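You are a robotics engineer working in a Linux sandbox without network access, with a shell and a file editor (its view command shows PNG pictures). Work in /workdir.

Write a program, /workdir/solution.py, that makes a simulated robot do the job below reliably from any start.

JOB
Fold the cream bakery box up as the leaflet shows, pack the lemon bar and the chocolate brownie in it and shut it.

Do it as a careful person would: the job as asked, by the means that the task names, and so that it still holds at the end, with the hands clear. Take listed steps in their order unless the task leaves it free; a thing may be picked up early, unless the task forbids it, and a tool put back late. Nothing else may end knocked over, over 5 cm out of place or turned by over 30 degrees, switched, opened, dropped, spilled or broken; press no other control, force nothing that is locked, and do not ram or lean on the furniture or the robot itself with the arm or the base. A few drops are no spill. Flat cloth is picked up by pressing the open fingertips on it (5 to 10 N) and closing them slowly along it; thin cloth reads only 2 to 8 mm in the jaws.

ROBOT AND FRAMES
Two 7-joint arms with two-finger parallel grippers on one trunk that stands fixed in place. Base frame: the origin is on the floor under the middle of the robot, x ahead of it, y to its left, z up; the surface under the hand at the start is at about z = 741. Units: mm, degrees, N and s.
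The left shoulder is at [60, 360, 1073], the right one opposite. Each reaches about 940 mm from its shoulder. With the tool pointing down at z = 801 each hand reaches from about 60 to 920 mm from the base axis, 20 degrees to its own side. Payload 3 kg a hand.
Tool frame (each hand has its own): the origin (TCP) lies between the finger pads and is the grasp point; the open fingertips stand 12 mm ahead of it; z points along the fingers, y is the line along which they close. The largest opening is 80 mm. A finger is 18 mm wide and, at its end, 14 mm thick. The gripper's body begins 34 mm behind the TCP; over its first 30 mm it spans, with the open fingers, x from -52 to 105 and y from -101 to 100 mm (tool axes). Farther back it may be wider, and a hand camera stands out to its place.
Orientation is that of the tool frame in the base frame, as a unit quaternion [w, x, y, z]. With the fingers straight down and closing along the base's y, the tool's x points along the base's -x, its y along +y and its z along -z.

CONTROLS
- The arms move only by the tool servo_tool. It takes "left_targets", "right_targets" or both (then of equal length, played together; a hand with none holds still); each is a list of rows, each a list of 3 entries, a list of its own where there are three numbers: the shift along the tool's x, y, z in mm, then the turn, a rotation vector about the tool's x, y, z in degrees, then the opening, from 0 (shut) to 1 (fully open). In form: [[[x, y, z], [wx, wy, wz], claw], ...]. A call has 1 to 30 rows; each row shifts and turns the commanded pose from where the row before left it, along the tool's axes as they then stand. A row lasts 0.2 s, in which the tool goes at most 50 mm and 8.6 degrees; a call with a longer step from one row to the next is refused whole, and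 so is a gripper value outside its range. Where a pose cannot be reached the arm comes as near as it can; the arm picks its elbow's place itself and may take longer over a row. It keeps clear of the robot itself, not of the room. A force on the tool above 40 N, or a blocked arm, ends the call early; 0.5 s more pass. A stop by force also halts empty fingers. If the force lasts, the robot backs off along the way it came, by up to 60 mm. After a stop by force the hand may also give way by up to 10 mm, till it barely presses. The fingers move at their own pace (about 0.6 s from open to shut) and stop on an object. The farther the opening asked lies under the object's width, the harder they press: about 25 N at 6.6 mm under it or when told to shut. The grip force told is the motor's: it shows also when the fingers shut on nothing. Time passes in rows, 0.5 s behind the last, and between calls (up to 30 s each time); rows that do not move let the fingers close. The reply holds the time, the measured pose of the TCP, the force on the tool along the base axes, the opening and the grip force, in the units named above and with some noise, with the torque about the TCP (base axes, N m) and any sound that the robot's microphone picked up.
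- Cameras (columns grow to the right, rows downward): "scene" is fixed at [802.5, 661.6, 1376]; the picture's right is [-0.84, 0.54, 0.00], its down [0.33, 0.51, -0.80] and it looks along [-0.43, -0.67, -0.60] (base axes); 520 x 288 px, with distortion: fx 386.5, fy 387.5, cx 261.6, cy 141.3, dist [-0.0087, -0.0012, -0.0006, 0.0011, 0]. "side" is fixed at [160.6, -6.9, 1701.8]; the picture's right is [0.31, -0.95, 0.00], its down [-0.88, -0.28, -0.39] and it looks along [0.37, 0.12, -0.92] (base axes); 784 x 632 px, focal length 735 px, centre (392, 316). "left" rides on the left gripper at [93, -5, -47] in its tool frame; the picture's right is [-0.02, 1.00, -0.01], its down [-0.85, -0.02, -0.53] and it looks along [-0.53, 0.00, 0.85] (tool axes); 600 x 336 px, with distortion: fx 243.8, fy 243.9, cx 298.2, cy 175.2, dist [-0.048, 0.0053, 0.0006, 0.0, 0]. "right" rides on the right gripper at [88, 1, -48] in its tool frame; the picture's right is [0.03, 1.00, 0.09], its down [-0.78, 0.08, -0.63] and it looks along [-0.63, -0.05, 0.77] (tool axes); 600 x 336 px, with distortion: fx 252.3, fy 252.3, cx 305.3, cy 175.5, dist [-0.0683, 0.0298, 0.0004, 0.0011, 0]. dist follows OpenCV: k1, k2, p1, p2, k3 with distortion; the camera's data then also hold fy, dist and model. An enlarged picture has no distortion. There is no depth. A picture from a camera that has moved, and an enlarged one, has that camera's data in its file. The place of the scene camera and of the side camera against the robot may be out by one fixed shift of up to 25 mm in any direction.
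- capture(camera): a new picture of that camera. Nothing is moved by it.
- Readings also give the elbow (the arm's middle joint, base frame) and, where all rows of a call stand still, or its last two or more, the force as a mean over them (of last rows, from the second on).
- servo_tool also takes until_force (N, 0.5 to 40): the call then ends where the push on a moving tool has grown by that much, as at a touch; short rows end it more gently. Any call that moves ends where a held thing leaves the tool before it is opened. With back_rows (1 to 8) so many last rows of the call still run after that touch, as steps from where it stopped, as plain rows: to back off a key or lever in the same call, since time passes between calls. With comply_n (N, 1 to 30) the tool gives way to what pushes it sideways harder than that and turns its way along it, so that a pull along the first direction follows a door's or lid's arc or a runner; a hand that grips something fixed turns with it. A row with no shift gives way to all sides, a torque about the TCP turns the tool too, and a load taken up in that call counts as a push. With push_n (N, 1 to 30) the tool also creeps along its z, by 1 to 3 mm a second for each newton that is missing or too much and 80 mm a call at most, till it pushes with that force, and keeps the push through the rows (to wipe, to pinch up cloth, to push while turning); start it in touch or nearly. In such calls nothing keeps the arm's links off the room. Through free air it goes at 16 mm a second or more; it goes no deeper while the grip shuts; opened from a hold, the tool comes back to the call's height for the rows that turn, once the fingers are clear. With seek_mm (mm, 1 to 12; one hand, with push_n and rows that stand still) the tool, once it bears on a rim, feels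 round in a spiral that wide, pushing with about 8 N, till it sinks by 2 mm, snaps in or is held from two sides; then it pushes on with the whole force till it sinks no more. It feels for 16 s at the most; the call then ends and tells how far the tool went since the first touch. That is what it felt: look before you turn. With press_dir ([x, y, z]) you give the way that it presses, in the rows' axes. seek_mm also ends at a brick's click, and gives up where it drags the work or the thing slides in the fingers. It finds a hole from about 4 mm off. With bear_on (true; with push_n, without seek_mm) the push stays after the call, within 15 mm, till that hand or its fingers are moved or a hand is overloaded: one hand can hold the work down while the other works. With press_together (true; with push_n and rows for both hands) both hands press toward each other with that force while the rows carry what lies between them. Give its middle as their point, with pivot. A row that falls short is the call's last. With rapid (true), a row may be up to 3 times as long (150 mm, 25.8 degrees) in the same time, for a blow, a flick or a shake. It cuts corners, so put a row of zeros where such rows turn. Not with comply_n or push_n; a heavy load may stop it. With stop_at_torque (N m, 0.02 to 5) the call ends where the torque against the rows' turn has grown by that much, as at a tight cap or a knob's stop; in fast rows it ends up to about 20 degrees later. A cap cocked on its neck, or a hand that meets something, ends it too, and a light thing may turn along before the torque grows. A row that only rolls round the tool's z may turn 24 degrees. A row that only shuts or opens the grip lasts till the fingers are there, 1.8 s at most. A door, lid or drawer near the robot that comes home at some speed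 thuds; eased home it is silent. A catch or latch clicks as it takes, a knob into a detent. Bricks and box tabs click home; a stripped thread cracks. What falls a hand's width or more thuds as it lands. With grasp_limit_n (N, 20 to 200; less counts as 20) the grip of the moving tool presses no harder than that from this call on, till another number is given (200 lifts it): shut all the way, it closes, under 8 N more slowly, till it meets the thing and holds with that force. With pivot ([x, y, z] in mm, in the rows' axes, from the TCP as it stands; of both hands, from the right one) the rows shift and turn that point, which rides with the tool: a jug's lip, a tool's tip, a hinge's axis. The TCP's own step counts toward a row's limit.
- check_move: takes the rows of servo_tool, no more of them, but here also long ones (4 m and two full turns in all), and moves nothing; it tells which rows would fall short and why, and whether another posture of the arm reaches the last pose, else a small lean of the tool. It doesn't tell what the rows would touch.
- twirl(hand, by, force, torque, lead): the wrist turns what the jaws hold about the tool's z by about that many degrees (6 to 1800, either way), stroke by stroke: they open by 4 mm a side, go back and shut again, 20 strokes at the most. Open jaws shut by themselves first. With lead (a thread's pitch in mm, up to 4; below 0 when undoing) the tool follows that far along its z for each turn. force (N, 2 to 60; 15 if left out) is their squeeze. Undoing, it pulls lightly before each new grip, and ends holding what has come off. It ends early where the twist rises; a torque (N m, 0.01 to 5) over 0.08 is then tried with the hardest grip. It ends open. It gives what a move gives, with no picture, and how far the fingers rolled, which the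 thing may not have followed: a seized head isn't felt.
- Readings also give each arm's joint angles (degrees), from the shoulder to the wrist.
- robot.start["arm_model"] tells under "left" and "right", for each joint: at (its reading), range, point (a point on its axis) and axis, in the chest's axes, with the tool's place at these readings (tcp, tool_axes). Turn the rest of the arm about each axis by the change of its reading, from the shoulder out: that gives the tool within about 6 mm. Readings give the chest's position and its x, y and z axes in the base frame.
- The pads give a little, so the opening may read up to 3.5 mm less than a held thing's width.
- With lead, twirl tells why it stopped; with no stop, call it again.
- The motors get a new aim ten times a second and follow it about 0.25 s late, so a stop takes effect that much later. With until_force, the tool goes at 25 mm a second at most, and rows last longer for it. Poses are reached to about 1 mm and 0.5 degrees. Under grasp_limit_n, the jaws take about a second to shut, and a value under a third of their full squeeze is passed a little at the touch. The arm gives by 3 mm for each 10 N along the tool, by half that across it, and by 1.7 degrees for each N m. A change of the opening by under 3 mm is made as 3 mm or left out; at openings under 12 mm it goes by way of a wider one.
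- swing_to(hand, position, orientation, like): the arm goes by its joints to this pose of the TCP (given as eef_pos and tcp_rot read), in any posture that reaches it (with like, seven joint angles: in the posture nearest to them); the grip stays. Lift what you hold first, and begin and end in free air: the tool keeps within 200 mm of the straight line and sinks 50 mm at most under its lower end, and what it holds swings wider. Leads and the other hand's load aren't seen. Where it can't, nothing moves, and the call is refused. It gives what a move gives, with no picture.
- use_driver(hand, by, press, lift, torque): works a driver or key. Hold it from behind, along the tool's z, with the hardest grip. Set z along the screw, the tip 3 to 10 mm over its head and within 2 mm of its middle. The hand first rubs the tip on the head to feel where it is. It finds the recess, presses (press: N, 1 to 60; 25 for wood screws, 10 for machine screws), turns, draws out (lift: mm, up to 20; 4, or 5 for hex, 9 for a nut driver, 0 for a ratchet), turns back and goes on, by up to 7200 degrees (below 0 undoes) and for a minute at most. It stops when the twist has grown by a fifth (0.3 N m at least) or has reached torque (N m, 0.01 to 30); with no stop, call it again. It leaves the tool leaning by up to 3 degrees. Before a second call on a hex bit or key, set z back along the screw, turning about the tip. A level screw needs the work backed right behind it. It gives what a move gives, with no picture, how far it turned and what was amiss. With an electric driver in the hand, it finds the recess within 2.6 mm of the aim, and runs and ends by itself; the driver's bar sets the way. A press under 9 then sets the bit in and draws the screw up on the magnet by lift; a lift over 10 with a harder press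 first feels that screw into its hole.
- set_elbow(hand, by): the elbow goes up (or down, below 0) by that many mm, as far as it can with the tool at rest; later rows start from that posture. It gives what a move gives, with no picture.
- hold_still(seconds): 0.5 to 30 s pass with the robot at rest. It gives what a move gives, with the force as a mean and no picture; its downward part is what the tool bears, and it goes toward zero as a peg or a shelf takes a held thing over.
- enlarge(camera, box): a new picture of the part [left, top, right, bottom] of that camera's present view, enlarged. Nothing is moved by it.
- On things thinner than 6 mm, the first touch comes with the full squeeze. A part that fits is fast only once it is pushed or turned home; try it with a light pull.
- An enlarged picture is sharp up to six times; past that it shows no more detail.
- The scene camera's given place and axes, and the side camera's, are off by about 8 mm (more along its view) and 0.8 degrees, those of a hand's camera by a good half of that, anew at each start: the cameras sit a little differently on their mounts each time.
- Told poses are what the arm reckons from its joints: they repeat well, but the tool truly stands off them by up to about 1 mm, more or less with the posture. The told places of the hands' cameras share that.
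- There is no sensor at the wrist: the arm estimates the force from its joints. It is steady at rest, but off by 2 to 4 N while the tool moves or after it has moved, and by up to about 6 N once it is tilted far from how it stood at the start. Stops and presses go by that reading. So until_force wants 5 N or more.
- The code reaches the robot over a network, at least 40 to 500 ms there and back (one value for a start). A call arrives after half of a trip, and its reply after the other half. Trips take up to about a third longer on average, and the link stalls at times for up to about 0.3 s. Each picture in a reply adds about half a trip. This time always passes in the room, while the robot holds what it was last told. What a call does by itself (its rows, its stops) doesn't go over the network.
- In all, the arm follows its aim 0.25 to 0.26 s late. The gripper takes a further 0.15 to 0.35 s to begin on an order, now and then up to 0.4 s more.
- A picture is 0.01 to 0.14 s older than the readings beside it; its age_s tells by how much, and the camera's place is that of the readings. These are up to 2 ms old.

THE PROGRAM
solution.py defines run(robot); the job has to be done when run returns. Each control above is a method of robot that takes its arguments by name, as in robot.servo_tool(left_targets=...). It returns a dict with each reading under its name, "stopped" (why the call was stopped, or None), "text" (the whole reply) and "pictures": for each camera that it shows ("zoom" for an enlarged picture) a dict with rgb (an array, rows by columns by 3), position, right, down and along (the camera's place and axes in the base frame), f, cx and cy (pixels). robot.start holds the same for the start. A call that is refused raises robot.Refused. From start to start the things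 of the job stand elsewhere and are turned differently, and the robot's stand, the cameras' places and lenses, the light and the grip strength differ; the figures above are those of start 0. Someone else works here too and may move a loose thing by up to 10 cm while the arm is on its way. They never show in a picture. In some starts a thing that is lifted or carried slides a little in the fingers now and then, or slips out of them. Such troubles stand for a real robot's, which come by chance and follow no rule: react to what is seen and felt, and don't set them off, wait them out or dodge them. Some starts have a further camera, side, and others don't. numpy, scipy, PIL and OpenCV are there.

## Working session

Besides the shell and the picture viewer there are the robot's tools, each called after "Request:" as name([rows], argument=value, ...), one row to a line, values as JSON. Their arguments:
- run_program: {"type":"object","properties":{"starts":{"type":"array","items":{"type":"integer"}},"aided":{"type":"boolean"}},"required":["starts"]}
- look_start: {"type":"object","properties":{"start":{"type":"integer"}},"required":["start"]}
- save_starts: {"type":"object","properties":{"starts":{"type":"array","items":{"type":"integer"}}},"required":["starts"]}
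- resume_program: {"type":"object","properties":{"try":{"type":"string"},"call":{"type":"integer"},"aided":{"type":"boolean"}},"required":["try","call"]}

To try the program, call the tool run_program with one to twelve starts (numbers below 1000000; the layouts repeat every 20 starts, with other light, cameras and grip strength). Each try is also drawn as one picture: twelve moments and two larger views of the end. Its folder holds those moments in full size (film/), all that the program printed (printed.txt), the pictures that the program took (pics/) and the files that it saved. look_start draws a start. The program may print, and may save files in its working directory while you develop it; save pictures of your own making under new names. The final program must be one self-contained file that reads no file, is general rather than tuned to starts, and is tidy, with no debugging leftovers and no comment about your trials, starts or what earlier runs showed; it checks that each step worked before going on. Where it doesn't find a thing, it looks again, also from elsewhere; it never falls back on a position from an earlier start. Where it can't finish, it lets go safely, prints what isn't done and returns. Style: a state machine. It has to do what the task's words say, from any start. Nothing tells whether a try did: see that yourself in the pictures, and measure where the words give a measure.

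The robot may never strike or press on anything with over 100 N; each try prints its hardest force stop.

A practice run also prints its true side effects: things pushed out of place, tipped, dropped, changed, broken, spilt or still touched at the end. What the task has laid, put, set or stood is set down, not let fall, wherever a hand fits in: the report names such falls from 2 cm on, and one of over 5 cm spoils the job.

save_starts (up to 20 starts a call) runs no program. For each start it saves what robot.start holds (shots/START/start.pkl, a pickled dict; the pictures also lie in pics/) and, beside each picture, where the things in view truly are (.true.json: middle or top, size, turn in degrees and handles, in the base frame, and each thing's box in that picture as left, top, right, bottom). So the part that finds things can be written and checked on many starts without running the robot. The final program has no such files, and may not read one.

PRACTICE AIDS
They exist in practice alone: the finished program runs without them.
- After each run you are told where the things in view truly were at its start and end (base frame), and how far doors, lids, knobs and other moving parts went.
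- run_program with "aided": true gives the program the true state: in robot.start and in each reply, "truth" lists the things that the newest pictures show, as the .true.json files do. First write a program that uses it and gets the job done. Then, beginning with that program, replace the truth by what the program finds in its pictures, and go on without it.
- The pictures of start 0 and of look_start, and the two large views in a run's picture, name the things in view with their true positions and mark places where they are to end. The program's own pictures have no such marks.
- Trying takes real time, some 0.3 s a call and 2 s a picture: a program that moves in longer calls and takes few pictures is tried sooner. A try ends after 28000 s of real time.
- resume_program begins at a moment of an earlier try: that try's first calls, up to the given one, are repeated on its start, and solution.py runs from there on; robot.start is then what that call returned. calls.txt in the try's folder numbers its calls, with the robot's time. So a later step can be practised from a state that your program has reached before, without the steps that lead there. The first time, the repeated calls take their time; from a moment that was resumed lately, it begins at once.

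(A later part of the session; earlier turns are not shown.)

```bash
cd /workdir && cat src/d_plan.py src/e_arms.py
```

```text
# ------------------------------------------------------------------ where to work

SHOULDERS = {LEFT: np.array([60.0, 360.0]), RIGHT: np.array([60.0, -360.0])}
REACH = (335.0, 780.0)
SPREAD_FROM = 380.0       # nearer to the shoulder than this, a spread elbow flips the wrist over
TRUNK_FRONT = 195.0
LEAFLET_LEAN = 0.5


def disc(radius):
    return cv2.getStructuringElement(cv2.MORPH_ELLIPSE, (2 * radius + 1,) * 2)


def wrist_gap(left, arrival, right):
    """Room between the left wrist and the motor that stands out from the right one, for arrays of tool points.

    The right elbow is spread, if it can be, where that hand arrives.
    """
    left, arrival, right, *shoulders = (p @ [1, 1j] for p in (left, arrival, right, *SHOULDERS.values()))
    roll = np.radians(np.interp(abs(arrival - shoulders[1]), [SPREAD_FROM, SPREAD_FROM + 15], [0, 25]))
    motor = right + (right - shoulders[1]) / abs(right - shoulders[1]) * (-88 + 85j) * np.exp(1j * roll)
    wrist = left - 88 * (left - shoulders[0]) / abs(left - shoulders[0])
    return np.minimum(abs(left - motor), abs(wrist - motor)) - 100


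class Needs:
    """What a step needs round the box, as points of the box frame.

    card: corners of the box; tips: fingertips, which need table under them; bulk: outermost points of the
    hands, with their height; hands: pairs of left and right tool points; abreast: those pairs for which
    the right forearm has to pass beside the left hand, with the point that the right hand moves on to, if any.
    """

    def __init__(self, card=(), tips=(), bulk=(), hands=(), abreast=()):
        self.card, self.tips, self.bulk, self.hands, self.abreast = map(list, (card, tips, bulk, hands, abreast))

    def __add__(self, other):
        return Needs(**{name: value + getattr(other, name) for name, value in vars(self).items()})


TRAY = Needs(card=mirrored([(0, 79), (42, 79), (84, 79), (84, 40), (84, 0), (84, -76), (111, -160), (111, -242), (60, -296)]),
             tips=[(0, 0), (0, -110)], hands=[((-54, 70), (54, -112))])
BLANK = TRAY + Needs(card=mirrored([(0, 171), (38, 171), (77, 171), (114, 130), (125, 105), (125, 50), (125, 0), (125, -110)]),
                     hands=[((-54, 100), (54, -112))])
FOR_SIDES = BLANK + Needs(tips=[(-140, 30), (150, -30)], bulk=[(285, -15, 50)],
                          hands=[((-185, 35), (185, -35))], abreast=[((-102, 35), (69, -35)), ((-69, 35), (102, -35))])
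FOR_EARS = TRAY + Needs(card=[(77, 171), (-77, 171), (-170, 140), (175, 110)], bulk=[(190, 135, 55), (255, 50, 50)],
                        hands=[((-145, -123), (145, -123))], abreast=[((-114, 141), (78, 100)), ((-90, -99), (124, -171))])
FOR_FRONT = TRAY + Needs(card=[(77, 171), (-77, 171)], tips=[(0, 222)], bulk=[(20, 295, 50)], hands=[((0, 195), (54, -41))])
FOR_WINGS = TRAY + Needs(tips=[(-122, -187), (135, -230)], bulk=[(271, -210, 50)],
                         hands=[((-171, -178), (171, -228))], abreast=[((-122, -178), (69, -248)), ((-69, -158), (122, -228))])
FOR_FLAP = TRAY + Needs(tips=[(26, -307)], abreast=[((-45, -161), (35, -324), (35, -255))])
FOR_LID = TRAY + Needs(tips=[(-70, 80), (-60, -60)], bulk=[(140, 20, 55), (260, 60, 120), (-40, 230, 70)],
                       hands=[((35, 0), (77, -215)), ((-235, 70), (205, 40))], abreast=[((-125, 90), (90, 46))])


class Tabletop:
    """Map of the free table round the flat blank, and the table's near edge."""

    CELL = 4.0
    CORNER = np.array([120.0, -760.0])

    def __init__(self, views, place):
        self.cells = np.dstack(np.indices((230, 340))) * self.CELL + self.CORNER
        card = np.zeros(self.cells.shape[:2], np.uint8)
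        for face in box_shape({}).faces:
            cv2.fillConvexPoly(card, self.index(apply(placed(*place), face)[:, :2]).round().astype(np.int32), 1)
        self.card = cv2.dilate(card, disc(4)) > 0
        rough = self.outlines(views, place[3]) & ~self.card
        self.edge_x, self.edge_slope = self.near_edge(rough, place[0])
        free = cv2.morphologyEx(np.uint8(~rough | (self.support(self.cells) < 16)), cv2.MORPH_OPEN, disc(8))
        labels = cv2.connectedComponents(free & np.uint8(self.support(self.cells) > 24))[1]
        column, row = self.index(place[:2]).astype(int)
        free = np.uint8((labels == labels[row, column]) | (free > 0) & (self.support(self.cells) <= 24))
        inside, outside = (cv2.distanceTransform(m, cv2.DIST_L2, 5) for m in (free, 1 - free))
        self.clearance = (inside - outside + 1) * self.CELL
        self.bars_at = self.pale_on_dark(views, place[3] + BOARD + BAR[2])

    def index(self, xy):
        return ((xy - self.CORNER) / self.CELL)[..., ::-1]

    def blend(self, views, z, measure):
        """Mean of measure(log colour) over the views, seen on the plane at height z; near views count most."""
        points = np.dstack([self.cells, np.full(self.cells.shape[:2], z)])
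        total = weights = 0
        for view in views:
            colour, clear = view.colours(points)
            weight = cv2.erode(np.uint8(clear), disc(4)) * (500 / norm(points - view.camera()[:3, 3], axis=2)) ** 6
            total, weights = total + weight * measure(np.log(colour + 20), np.float32(clear)), weights + weight
        return total / np.where(weights > 0, weights, np.nan)

    def outlines(self, views, z):
        """Cells on the outline of anything, or not seen at all."""
        def slope(shade, clear):
            shade = cv2.GaussianBlur(shade, (0, 0), 1.2)
            return np.hypot(cv2.Scharr(shade, -1, 1, 0), cv2.Scharr(shade, -1, 0, 1)).max(2) / 32
        _, labels, stats, _ = cv2.connectedComponentsWithStats(np.uint8(~(self.blend(views, z, slope) < 0.038)))
        return (labels > 0) & (stats[labels, cv2.CC_STAT_AREA] > 60)

    def near_edge(self, rough, limit):
        """The straight outline before the blank that has smooth table all along its far side."""
        xs, slopes, ys = np.arange(TRUNK_FRONT + 25, limit - 40, 2), span(0.25, 0.005), np.arange(-550, 250, 5)
        lines = np.stack(np.broadcast_arrays(xs[:, None, None] + slopes[:, None] * ys, ys), -1)
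        border = np.where(self.card, 0.5, rough & ~np.roll(rough, -7, 0))
        share = sample(np.float32(border), self.index(lines).reshape(-1, len(ys), 2)).mean(1).reshape(len(xs), -1)
        i, j = np.nonzero(share > 0.9 * share.max())
        first = xs[i] > xs[i].max() - 18
        return xs[i[first]].mean(), slopes[j[first]].mean()

    def pale_on_dark(self, views, z):
        """Middle of the dark thing on the table that has the palest patch on it: the board with the lemon bar."""
        def contrast(shade, clear):
            surround = cv2.GaussianBlur(shade[..., 1] * clear, (0, 0), 10) / (cv2.GaussianBlur(clear, (0, 0), 10) + 1e-6)
            return cv2.GaussianBlur(shade[..., 1], (0, 0), 3) - surround
        things = (self.clearance < 0) & (self.support(self.cells) > 10) & (norm(self.cells - SHOULDERS[LEFT], axis=2) < REACH[1])
        paleness = cv2.GaussianBlur(np.nan_to_num(self.blend(views, z, contrast)) * things, (0, 0), 2)
        spot = self.cells.reshape(-1, 2)[paleness.argmax()]
        for _ in range(4):
            spot = self.cells[things & (norm(self.cells - spot, axis=2) < 120)].mean(0)
        return spot

    def support(self, xy):
        return xy[..., 0] - self.edge_x - self.edge_slope * xy[..., 1]

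    def room(self, xy):
        column, row = np.moveaxis(self.index(xy).round().astype(int), -1, 0)
        return self.clearance[row.clip(0, self.clearance.shape[0] - 1), column.clip(0, self.clearance.shape[1] - 1)]

    def margins(self, needs, places):
        """For each place (x, y, yaw) of the box, by how many mm each need is met."""
        c, s = cos(places[:, 2]), sin(places[:, 2])

        def at(u, v):
            return places[:, :2] + np.c_[c * u - s * v, s * u + c * v]

        margins = [np.minimum(self.room(at(*p)), at(*p)[:, 0] - TRUNK_FRONT) for p in needs.card]
        margins += [np.minimum(self.room(at(*p)), self.support(at(*p))) for p in needs.tips]
        margins += [self.room(at(u, v)) + LEAFLET_LEAN * z for u, v, z in needs.bulk]
        for pair in needs.hands + needs.abreast:
            for hand, p in zip(HANDS, pair):
                distance = norm(at(*p) - SHOULDERS[hand], axis=1)
                margins.append(np.minimum(distance - REACH[0], REACH[1] - distance))
        margins += [wrist_gap(at(*left), at(*rights[0]), at(*rights[-1])) for left, *rights in needs.abreast]
        return np.array(margins)

    def margin(self, needs, place):
        return self.margins(needs, np.array([place])).min()

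    def best_place(self, needs, near, reach, yaws, enough):
        """The place with the widest margin, up to `enough`; of those, the one nearest to `near`."""
        places = np.stack(np.meshgrid(near[0] + span(reach, 6), near[1] + span(reach, 6), yaws), -1).reshape(-1, 3)
        way = norm((places - near[:3]) * [1, 1, 2], axis=1)
        return places[np.argmax(np.minimum(self.margins(needs, places).min(0), enough) - 0.03 * way)]


# ------------------------------------------------------------------ the arms

UPRIGHT, SPREAD = (2, 0.0), (4, -25.0)    # elbow postures, each fixed by the angle of one joint


def forward(model, joints):
    """Tool pose, joint points and joint axes in the chest's axes."""
    T, points, axes = np.eye(4), [], []
    for point, axis, angle in zip(np.array(model["point"]), np.array(model["axis"]), joints - model["at"]):
        points.append(apply(T, point))
        axes.append(T[:3, :3] @ axis)
        T = T @ about(point, spin(axis * angle))
    return T @ pose(model["tcp"], np.array(model["tool_axes"]).T), np.array(points), np.array(axes)


def inverse(model, hand, goal, posture):
    """Joint angles that reach a tool pose (in the chest's axes) in the given posture, or None."""
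    s, (low, high) = -1 if hand == LEFT else 1, np.array(model["range"]).T
    bearing, yaw = (s * np.degrees(np.arctan2(y, x)) for x, y in (goal[:2, 3] - SHOULDERS[hand], -goal[:2, 0]))
    swivel, free = 50 * (posture == SPREAD), np.arange(7) != posture[0]
    q = np.array([bearing - 0.9 * swivel, 30, swivel, 125, 0, 30, wrap(bearing - yaw + 45) - 45])
    q[posture[0]] = posture[1]
    for _ in range(60):
        T, points, axes = forward(model, q)
        miss = np.r_[(goal - T)[:3, 3] / 300, np.radians(unspin(goal[:3, :3] @ T[:3, :3].T))]
        if abs(miss).max() < 2e-3:
            return q
        J = np.r_[np.cross(axes, T[:3, 3] - points).T / 300, axes.T] * free
        step = np.degrees(np.linalg.solve(J.T @ J + 1e-4 * np.eye(7), J.T @ miss))
        q = np.clip(q + step / max(1, abs(step).max() / 20), low + 1, high - 1)
    return None


class Arms:
    """Keeps each hand's commanded pose and plays waypoints: poses, or pairs of a pose and an opening."""

    def __init__(self, robot):
        self.robot, self.reading, self.model = robot, robot.start, robot.start["arm_model"]
        self.opening = {hand: min(80.0, self.width(hand)) for hand in HANDS}
        self.mounts = {hand: np.zeros(6) for hand in HANDS}
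        self.aim, self.clicks = {}, 0
        self.resync(*HANDS)

    def measured(self, hand):
        return pose(self.reading[hand + "_eef_pos"], Rotation.from_quat(np.roll(self.reading[hand + "_tcp_rot"], -1)).as_matrix())

    def width(self, hand):
        return self.reading[hand + "_grip_width"]

    def squeeze(self, hand):
        return self.reading[hand + "_gripper_force"]

    def lag(self, hand):
        """How far the hand is held off its aim; it shows contact more finely than the force does."""
        return (self.measured(hand) - self.aim[hand])[:3, 3]

    def astray(self, hand, shift, turn):
        return norm(self.lag(hand)) > shift or norm(unspin((inv(self.aim[hand]) @ self.measured(hand))[:3, :3])) > turn

    def resync(self, *hands):
        self.aim.update({hand: self.measured(hand) for hand in hands})

    def wait(self, seconds):
        self.reading = self.robot.hold_still(seconds=seconds)

    def view(self, hand):
        picture = self.robot.capture(camera=hand)["pictures"][hand]
        return View(picture, hand, self.measured(hand), self.width(hand), self.mounts)

    def paths(self, waypoints, opening, step, turn):
        """Each hand's pose and opening for every row; the hands pass their waypoints together."""
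        paths = {hand: [(self.aim[hand], self.opening[hand] if opening is None else opening)] for hand in waypoints}
        for goals in zip(*waypoints.values()):
            legs = []
            for path, goal in zip(paths.values(), goals):
                (A, before), (B, after) = path[-1], goal if isinstance(goal, tuple) else (goal, path[-1][1])
                legs.append(((B - A)[:3, 3], unspin(A[:3, :3].T @ B[:3, :3]), after - before))
            rows = int(np.ceil(max(max(1, norm(shift) / step, norm(twist) / turn) for shift, twist, _ in legs)))
            for path, (shift, twist, widening) in zip(paths.values(), legs):
                A, before = path[-1]
                path += [(pose(A[:3, 3] + s * shift, A[:3, :3] @ spin(s * twist)), before + s * widening)
                         for s in np.linspace(0, 1, rows + 1)[1:]]
        return {hand: path[1:] for hand, path in paths.items()}

    def row(self, hand, T, opening):
        change = inv(self.aim[hand]) @ T
        shift, twist = change[:3, 3].round(1), unspin(change[:3, :3]).round(1)
        self.aim[hand], self.opening[hand] = self.aim[hand] @ pose(shift, spin(twist)), opening
        return [shift.tolist(), twist.tolist(), float(np.clip(opening / 80, 0, 1))]

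    def move(self, waypoints, opening=None, step=30, turn=7, **options):
        """Play the waypoints of one or both hands; `step` and `turn` are the most per row."""
        paths = self.paths(waypoints, opening, step, turn)
        done, length = 0, max(map(len, paths.values()))
        while done < length:
            rows = range(done, min(length, done + 30))
            targets = {hand + "_targets": [self.row(hand, *path[i]) for i in rows] for hand, path in paths.items()}
            self.reading = self.robot.servo_tool(**targets, **options)
            self.clicks += self.reading["text"].partition("heard:")[2].count("click")
            why, done = self.reading["stopped"], rows.stop
            if why:
                self.resync(*HANDS)
                if "left the tool" not in why:
                    raise Bump("a hand met something")
                done = rows.start + int((re.findall(r"row (\d+)", why) or [len(rows)])[0])
            elif any(self.astray(hand, 14, 5) for hand in paths):
                self.resync(*paths)
                raise Trouble("a hand fell short of its aim")

    def go(self, hand, *waypoints, **options):
        self.move({hand: waypoints}, **options)

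    def grip(self, hand, opening):
        self.go(hand, self.aim[hand], self.aim[hand], opening=opening, grasp_limit_n=200)

    def land(self, hand, T):
        """Creep into contact; the first touch of something hard may stop the move."""
        for _ in range(3):
            with suppress(Bump):
                return self.go(hand, T, step=0.7)
        raise Bump("a finger could not get down to its place")

    def rise(self, hand, z, step=20):
        if self.aim[hand][2, 3] < z - 1:
            self.go(hand, shifted(self.aim[hand], [0, 0, z - self.aim[hand][2, 3]]), step=step)

    def set_posture(self, hand, posture):
        """Swing the elbow with the tool in free air.  Small swings keep the tool near its place."""
        T, now = self.aim[hand], np.array(self.reading[hand + "_joint angles"])
        joints = inverse(self.model[hand], hand, shifted(T, np.negative(self.reading["chest position"])), posture)
        if joints is None or abs(joints - now).max() < 10:
            return
        orientation = np.roll(Rotation.from_matrix(T[:3, :3]).as_quat(), 1).tolist()
        with suppress(self.robot.Refused):
            for like in np.linspace(now, joints, 2 + int(abs(joints - now).max() / 40))[1:]:
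                self.reading = self.robot.swing_to(hand=hand, position=T[:3, 3].tolist(), orientation=orientation, like=like.tolist())

    def hover(self, **waypoints):
        """Take the hands to places in free air."""
        self.move({hand: [waypoint] for hand, waypoint in waypoints.items()})
        self.wait(0.5)
        self.resync(*[hand for hand in waypoints if self.astray(hand, 2, 1)])


class Stroke:
    """One fingertip at work on one crease: x runs outward from the crease, z up from the table."""

    def __init__(self, arms, hand, frame, R, tip, length):
        self.arms, self.hand, self.frame, self.tip, self.length = arms, hand, frame.copy(), np.array(tip, float), length
        self.R = R @ rot("x", 2 * np.sign(tip[1])) @ rot("y", -1.5)

    def at(self, x, z):
        return pose(apply(self.frame, [x, 0, z]) - self.R @ self.tip, self.R)

    def felt(self):
        return apply(inv(self.frame) @ self.arms.measured(self.hand), self.tip)

    def go(self, *points, step):
        self.arms.go(self.hand, *[self.at(*p) for p in points], step=step)

    def above(self):
        return self.at(self.length + 6, 15), 2 * (abs(self.tip[1]) - FINGER)

    def land(self):
        """Touch the table just beyond the cut edge."""
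        self.go((self.length + 6, 4), step=6)
        self.arms.land(self.hand, self.at(self.length + 6, -2.2))
        if self.felt()[2] > CARD + 1:
            raise Trouble("the finger came down on something")
        self.frame[2, 3] += self.felt()[2]

    def lift_edge(self):
        """Press on the cut edge, take it up by friction until the crease sets, and slip under it."""
        L, outward = self.length, self.frame[:3, 0]
        self.go((L + 5, -1.2), (L - 4, -1.2), step=1)
        for _ in range(3):
            held_off = self.arms.lag(self.hand) @ outward
            if held_off > 2:
                break
            self.arms.go(self.hand, shifted(self.arms.aim[self.hand], outward * (held_off - 4.2)), step=1)
        self.frame[:3, 3] += outward * (self.felt()[0] + 0.5 - L)
        arc = np.linspace(0, 42, 15 if L < 50 else 20)
        self.go(*[(L * cos(a) - 4.5 - 2 * min(1, a / 30), L * sin(a) - 1.2) for a in arc], step=5)
        self.frame[:3, 3] -= outward
        self.go((L * cos(25), L * sin(25) - 3), (L + 3, L * sin(12)), (L + 3, max(1.5, L * sin(10) - 8)), step=8)

    def bend(self, angle, dwell):
        """Sweep the panel up and over to `angle`, and let it spring back."""
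        L, r = self.length, self.length - 6

        def face(a):
            return r * cos(a) + 1.5 * sin(a), 1.5 + r * sin(a) - 1.5 * cos(a)

        self.go(*[(L * cos(a) + 1.5 * sin(a) - np.interp(a, [10, 50], [3, 1]), max(1.5, L * sin(a) - 8))
                  for a in np.linspace(10, 65, 15)], step=5)
        self.go(*map(face, np.linspace(80, angle, 12)), step=2.5)
        self.arms.wait(dwell)
        self.go(*map(face, np.linspace(angle, 95, 8)), (20, r), step=8)
```

```bash
cd /workdir && cat src/f_job.py
```

```text
# ------------------------------------------------------------------ the job

GRIP_HEIGHT = 5.0         # of the fingertips above the board
POISE = 6.0               # height of a finger that is about to press
PAD_GIVE = 1.0            # how far a pressed fingertip gives
ON_RIM = (-48, 81, 48)    # where the left hand holds the tray by its front wall
CARRY = 58.0              # height of a carried bar's foot


def lid_point(back, lid, s, inward=0.0):
    """(v, z) of the point `s` along the lid from its crease and `inward` off its middle plane."""
    a = back + lid
    return np.array([-76.5 - 42.8 * cos(back) - s * cos(a) + inward * sin(a), 1.5 + 42.8 * sin(back) + s * sin(a) + inward * cos(a)])


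def in_reach(hand, xy, z, R):
    """The tool pose nearest to this one that the arm reaches with ease."""
    out = np.subtract(xy, SHOULDERS[hand])
    return pose([*(SHOULDERS[hand] + out * np.clip(norm(out), REACH[0] + 25, REACH[1] - 10) / norm(out)), z], R)


def aside(T):
    """A pose of the left hand, moved out of the right arm's way."""
    return in_reach(LEFT, T[:2, 3] + [0, 120], T[2, 3], T[:3, :3])


class Job:
    """The states' work.  Each state checks its result and raises Trouble if it is not there."""

    def __init__(self, robot):
        self.arms = Arms(robot)
        self.place = None     # x, y, yaw of the box and the table's height
        self.folds = {}       # angle of each crease, as last seen
        self.bent = {}        # how far each crease was last bent over
        self.table = None
        self.bars = {}        # x, y, yaw, z, length, width, height of each bar, as last seen
        self.packed = {}      # the u values that each packed bar covers
        self.locked = False   # whether the front wall's tabs are in
        self.taken_from = None    # pose in which the left hand took the bar that it holds
        self.doubtful = []    # creases that the present state moves

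    # ---- helpers: moving in the box frame

    def at(self, p, R, tip=TIP):
        """Tool pose that puts the tool point `tip` at p, with p and R in the box frame."""
        return placed(*self.place) @ pose(np.subtract(p, R @ tip), R)

    def raised(self, T):
        return shifted(T, [0, 0, max(0, self.place[3] + HOVER + TIP[2] - T[2, 3])])

    def approach(self, **waypoints):
        """Bring both hands down to their work.  They fit side by side only level, and with the right elbow spread."""
        arms, (left, right) = self.arms, ((self.raised(waypoints[hand][0]), waypoints[hand][1]) for hand in HANDS)
        arms.move({LEFT: [(aside(left[0]), left[1])], RIGHT: [right]})
        arms.set_posture(RIGHT, SPREAD if norm(right[0][:2, 3] - SHOULDERS[RIGHT]) > SPREAD_FROM else UPRIGHT)
        arms.set_posture(LEFT, UPRIGHT)
        arms.hover(left=left, right=right)
        self.check_place()
        arms.move({hand: [waypoint] for hand, waypoint in waypoints.items()}, step=15)

    def withdraw(self):
        """The way back from `approach`."""
        left, right = (self.raised(self.arms.aim[hand]) for hand in HANDS)
        if min(T[2, 3] for T in self.arms.aim.values()) < self.place[3] + HOVER:
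            self.arms.move({LEFT: [left, aside(left)], RIGHT: [right, right]}, step=20)

    def let_go(self):
        """Free both hands after a failure; a bar goes back to where it lay, and either hand may have to wait for the other."""
        arms, table = self.arms, 760 if self.place is None else self.place[3]
        with suppress(Trouble, arms.robot.Refused):
            if self.taken_from is not None and self.holds_bar():
                arms.go(LEFT, self.raised(arms.aim[LEFT]), self.raised(self.taken_from), self.taken_from, step=8)
        self.taken_from = None
        for hand in HANDS * 2:
            with suppress(Trouble, arms.robot.Refused):
                if arms.squeeze(hand) > 0.8:
                    arms.grip(hand, min(80, arms.width(hand) + 10))
                arms.rise(hand, table + HOVER + TIP[2], step=10)

    def holder(self, p, R, surface=CARD, finger=1):
        """Waypoint with one corner of one fingertip just over p: a corner slides without chatter."""
        corner = (9, finger * OUTER[1], TIP[2])
        return self.at([*p, surface + POISE], R @ rot("x", 4 * finger) @ rot("y", -4), corner), 80

    def press(self, hand, depth):
        """Let a poised holder lean on the card."""
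        self.arms.land(hand, shifted(self.arms.aim[hand], [0, 0, -POISE - depth]))

    def stroke(self, hand, crease, offset, yaw, tip, length):
        _, origin, out, _ = PANELS[crease]
        box = placed(*self.place)
        frame = box @ placed(*np.add(origin, offset), np.degrees(np.arctan2(out[1], out[0])), 0)
        return Stroke(self.arms, hand, frame, box[:3, :3] @ down(yaw), tip, length)

    # ---- helpers: looking

    def views_from(self, **poses):
        for hand in poses:
            self.arms.set_posture(hand, UPRIGHT)
        self.arms.hover(**{hand: (T, 80) for hand, T in poses.items()})
        return [self.arms.view(hand) for hand in poses]

    def look(self, *creases):
        """Find the box from above, and measure its folds; those named may stand at any angle."""
        self.withdraw()
        v = min(0, 0.5 * np.mean(PANELS[creases[0]][3], 0)[1]) if creases else -30
        for height in (190, 330):
            centre = apply(placed(*self.place), [0, v, height])
            views = self.views_from(**{hand: in_reach(hand, centre[:2] + [40 * s, -130 * s], centre[2], down(90 * s - 45))
                                       for s, hand in HAND_ON.items()})
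            support, place, folds = find_box(views, self.place, self.folds, creases)
            if support > SEEN:
                self.place, self.folds = place, folds
                return views
        raise Trouble("the box was not found")

    def check_place(self):
        """Someone may have moved the box since it was last looked at."""
        views, shape = [self.arms.view(hand) for hand in HANDS], box_shape(self.folds)
        best = search(views, shape, self.place, 110, 20, 6)
        here, there = (scores(views, shape, place, blur=3).item() for place in (self.place, best))
        if there > 1.2 * here:
            raise Trouble("the box has been moved")

    def angle(self, crease):
        return self.folds.get(crease, 0.0)

    # ---- helpers: sliding the box to where a step has room

    def make_room(self, needs, *later):
        """Slide the box until `needs` are met, where possible to a place that also suits the later steps."""
        for _ in range(4):
            have = self.table.margin(needs, self.place)
            for n in range(len(later), -1, -1):
                all_needs = sum(later[:n], needs)
                goal = self.table.best_place(all_needs, self.place, 240, np.arange(-60, -17, 3), 28)
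                if self.table.margin(all_needs, goal) > 12:
                    break
            if have > min(8, self.table.margin(needs, goal) - 8):
                return
            self.slide(goal)
        if self.table.margin(needs, self.place) < -20:
            raise Trouble("there is no room to work")

    def slide(self, goal):
        """Press on the box with one finger of each hand and draw it along."""
        flat = self.angle("front") < 10
        spots = {LEFT: ON_RIM if self.locked else (0, 100 if flat else 45, CARD), RIGHT: (0, -112, CARD)}
        outline = TRAY if self.locked else BLANK
        way = (goal - self.place[:3]) * [1.03, 1.03, 1.1]
        places = [self.table.best_place(outline, p, 48, [p[2]], 8) for p in self.place[:3] + np.linspace(0, way, 9)[1:]]
        turn = (goal[2] - self.place[2]) * (1 if flat else 0.5)
        self.approach(**{hand: self.holder(spots[hand][:2], down(90 * s + turn), spots[hand][2]) for s, hand in HAND_ON.items()})
        for hand in HANDS:
            self.press(hand, 4.5)
        self.arms.move({hand: [shifted(self.arms.aim[hand], apply(placed(*p, self.place[3]) - placed(*self.place), spots[hand]))
                               for p in places] for hand in HANDS}, step=3)
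        self.place = np.r_[goal, self.place[3]]
        self.look()

    # ---- states

    def survey(self):
        """Find the blank, feel the table's height, correct the hand cameras and map the table."""
        arms, blank, views = self.arms, box_shape({}), []
        for tilt in (22, 0):
            views += self.views_from(**{hand: pose([450, -40 - 210 * s, 1130], rot("y", tilt) @ DOWN) for s, hand in HAND_ON.items()})
        place = search(views, blank, search(views, blank, [550, -120, -15, 741], 260, 70, 10), 12, 5, 3)
        self.place = snap(views, lambda q: (blank, placed(*q)), place, [10, 10, 3, 10])
        if scores(views, blank, self.place, blur=4).item() < SEEN:
            raise Trouble("the flat box was not found")
        centre = apply(placed(*self.place), [0, -60, 270])
        for yaw in (80, 170):
            views += self.views_from(**{hand: in_reach(hand, centre[:2] - [0, 140 * s], centre[2], down(s * yaw))
                                        for s, hand in HAND_ON.items()})
        self.feel_table()

        def model(q):
            arms.mounts.update(left=q[3:9], right=q[9:])
            return blank, placed(*q[:3], self.place[3])

        start, slack = np.r_[self.place[:3], np.zeros(12)], [10, 10, 2] + [5, 5, 10, 0.6, 0.6, 0.6] * 2
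        self.place[:3] = snap(views, model, start, slack, WIDE_WINDOWS)[:3]
        if min(scores([view], blank, self.place).item() for view in views[4:]) < SEEN:
            raise Trouble("the cameras disagree about the box")
        self.table = Tabletop(views, self.place)
        self.look()

    def feel_table(self):
        arms, start = self.arms, self.holder((0, -30), down(45 - self.place[2]), CARD + 15)[0]
        arms.hover(left=aside(arms.aim[LEFT]), right=self.raised(start))
        arms.go(RIGHT, start, step=15)
        for _ in range(15):
            arms.land(RIGHT, shifted(arms.aim[RIGHT], [0, 0, -3.5]))
            if arms.lag(RIGHT)[2] > 2.5:
                self.place[3] += (arms.measured(RIGHT) - start)[2, 3] + POISE + 15 + PAD_GIVE
                return arms.go(RIGHT, self.raised(start))
        raise Trouble("the table was not felt")

    def fold(self, crease, stroke, holder, rest, over, dwell):
        """Stand a panel up while the other hand holds its parent down.  It springs back to about `rest`."""
        other, self.doubtful = HANDS[stroke.hand == LEFT], [crease]
        if crease in self.bent and self.angle(crease) > 0.6 * rest:
            over = self.bent[crease] + min(20, (rest - self.angle(crease)) / 0.6)
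        self.approach(**{stroke.hand: stroke.above(), other: holder})
        stroke.land()
        self.press(other, 12)
        if self.angle(crease) < 12:
            stroke.lift_edge()
        self.bent[crease] = min(over, 176)
        stroke.bend(self.bent[crease], dwell)
        self.folds[crease] = rest

    def fold_side(self, s):
        side = ("side", s)
        if self.angle(side) < 81:
            self.make_room(FOR_SIDES, FOR_EARS + FOR_FRONT)
            stroke = self.stroke(HAND_ON[s], side, (0, -35 * s), 90 * s, OUTER, 43.1)
            self.fold(side, stroke, self.holder((-15 * s, 44 * s), down(-90 * s)), rest=88, over=156, dwell=10)
            self.folds.update({("ear", s, e): -20 for e in (-1, 1)})
            self.look(side)
        if self.angle(side) < 81:
            raise Trouble("the side does not stand")

    def fold_ear(self, s, e):
        """Sweep the ear inward with the inner finger, then pinch it against the side to set the crease."""
        self.make_room(FOR_EARS, FOR_FRONT)
        arms, hand, other, r = self.arms, HAND_ON[s], HAND_ON[-s], 47 if e > 0 else 41
        self.doubtful = [("ear", s, e)]

        def finger(x, y, opening, z=13, lean=0, swing=0):
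            """x, y: from the ear's crease to the finger's leading corner, inward and toward the ear."""
            R = rot("z", -swing * (s == e == 1)) @ rot("y", s * lean) @ down(90 * s)
            return self.at([s * (81.5 - x), e * (73.5 + y), z], R, (9 * s * e, opening / 2 + FINGER, TIP[2])), opening

        def sweep(a, *rest):
            return finger(r * sin(a), r * cos(a) + 1.5 * sin(a), *rest)

        hold = {(1, 1): (-60, 150), (-1, -1): (70, -180)}.get((s, e), (-35 * s, 54 * s))
        self.approach(**{hand: finger(-34, r - 5, 30, 15, 9, 40), other: self.holder(hold, down(-90 * s))})
        self.press(other, 8)
        arms.go(hand, finger(-11, r, 30, 15, 9, 35), *[sweep(a, 30, 15 + a / 15, 9, 27 - 0.6 * a) for a in (0, 15, 30, 45)], step=6)
        arms.go(hand, *[sweep(a, 60, 16) for a in (60, 75, 90)], finger(41, -15, 60), finger(41, -20, 40), step=4.5)
        arms.go(hand, finger(41, -20, 40), finger(34, -33, 24), finger(27.5, -38, 15), step=2.5)
        arms.go(hand, finger(41, -15, 55), finger(41, 15, 60), step=15)
        self.folds["ear", s, e] = 86
        self.look(("ear", s, e))
        if self.angle(("ear", s, e)) < 72:
            raise Trouble("the ear does not stay in")

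    def fold_front(self):
        """Crease the knee, stand the front wall up, roll it over the ears and squeeze the tabs into their slots."""
        self.make_room(FOR_FRONT)
        arms, stroke = self.arms, self.stroke(LEFT, "front", (0, 0), 0, (0, -21, 12), 91.5)
        self.doubtful, holder = ["front"], self.holder((10, -50), down(90))

        def pad(x, z, opening, tilt, depth=0.0):
            """x, z: the pad of the inner finger at its tip, or a point `depth` behind it."""
            R = stroke.frame[:3, :3] @ rot("y", tilt) @ down(-90)
            return pose(apply(stroke.frame, [x, 0, z]) - R @ [0, -opening / 2 - depth, TIP[2]], R), opening

        def inner_wall(front, knee, r):
            a = front + knee
            return np.array([43.5 * cos(front) + r * cos(a) + 1.5 * sin(a) - 1, 1.5 + 43.5 * sin(front) + r * sin(a) - 1.5 * cos(a)])

        if self.angle("front") + 2 * self.angle("inner") < 135:
            self.approach(left=stroke.above(), right=holder)
            stroke.land()
            self.press(RIGHT, 9)
            if inner_wall(self.angle("front"), 2 * self.angle("inner"), 48)[1] < 15:
                stroke.lift_edge()
            arms.go(LEFT, *[pad(*inner_wall(10 + 8 * t, 5 + 65 * t, 48) - [0, 7], 14, 0, FINGER) for t in np.linspace(0, 1, 12)], step=4)
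            arms.go(LEFT, *[pad(*inner_wall(20 + 68 * t, 70, 39), 14 + 30 * t, 18 * t, FINGER) for t in np.linspace(0, 1, 15)], step=3, turn=3)
        else:
            self.approach(left=pad(43.5 * cos(self.angle("front")) - 22, 53, 44, 24), right=holder)
            self.press(RIGHT, 9)
        arms.go(LEFT, pad(-30, 49, 40, 18), pad(-32, 44, 37, 15), pad(-31, 36, 35, 12), step=2, turn=3)
        arms.go(RIGHT, self.raised(arms.aim[RIGHT]), self.at([130, -90, HOVER], down(90)), step=20)
        arms.go(LEFT, pad(-28, 26, 31, 6), pad(-26, 17, 28, 0), pad(-25, 10, 26, 0), step=2, turn=3)
        arms.go(LEFT, pad(-21, 12, 22, 0), pad(-11.5, 13, 14, 0), step=2)
        for pinch in (9.4, 9.0, 9.6, 8.6, 9.2, 8.0):
            arms.go(LEFT, pad(-11.5, 14, 14, 0), step=2, opening=14)
            arms.grip(LEFT, pinch)
            arms.land(LEFT, shifted(arms.aim[LEFT], [0, 0, -7]))
            if arms.clicks >= 2:
                break
            arms.grip(LEFT, 14)
        arms.grip(LEFT, 24)
        self.folds.update({"front": 89, "inner": 90, ("ear", -1, 1): 90, ("ear", 1, 1): 90})
        self.look("front")
        if not arms.clicks or self.angle("front") < 78:
            raise Trouble("the tabs are not in their slots")
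        self.folds.update(front=89, inner=90)
        self.locked = True

    def fold_wing(self, s):
        """The wings are left springy: their pressure on the sides is what holds the lid shut."""
        wing = ("wing", s)
        if self.angle(wing) < 46:
            self.make_room(FOR_WINGS, FOR_FLAP, FOR_LID)
            stroke = self.stroke(HAND_ON[s], wing, (0, -203 - 25 * s), 90 * s, OUTER, 34.4)
            self.fold(wing, stroke, self.holder((-15 * s, -203 + 54 * s), down(-90 * s)), rest=56, over=108, dwell=0.5)
            self.look(wing)
        if self.angle(wing) < 46:
            raise Trouble("the wing does not stay up")

    def fold_flap(self):
        if self.angle("flap") < 89:
            self.make_room(FOR_FLAP, FOR_LID)
            stroke = self.stroke(RIGHT, "flap", (35, 0), 180, (0, -21, 12), 33.8)
            self.fold("flap", stroke, self.holder((-44, -200), down(0), finger=-1), rest=96, over=166, dwell=10)
            self.look("flap")
        if self.angle("flap") < 89:
            raise Trouble("the flap does not stand")
```

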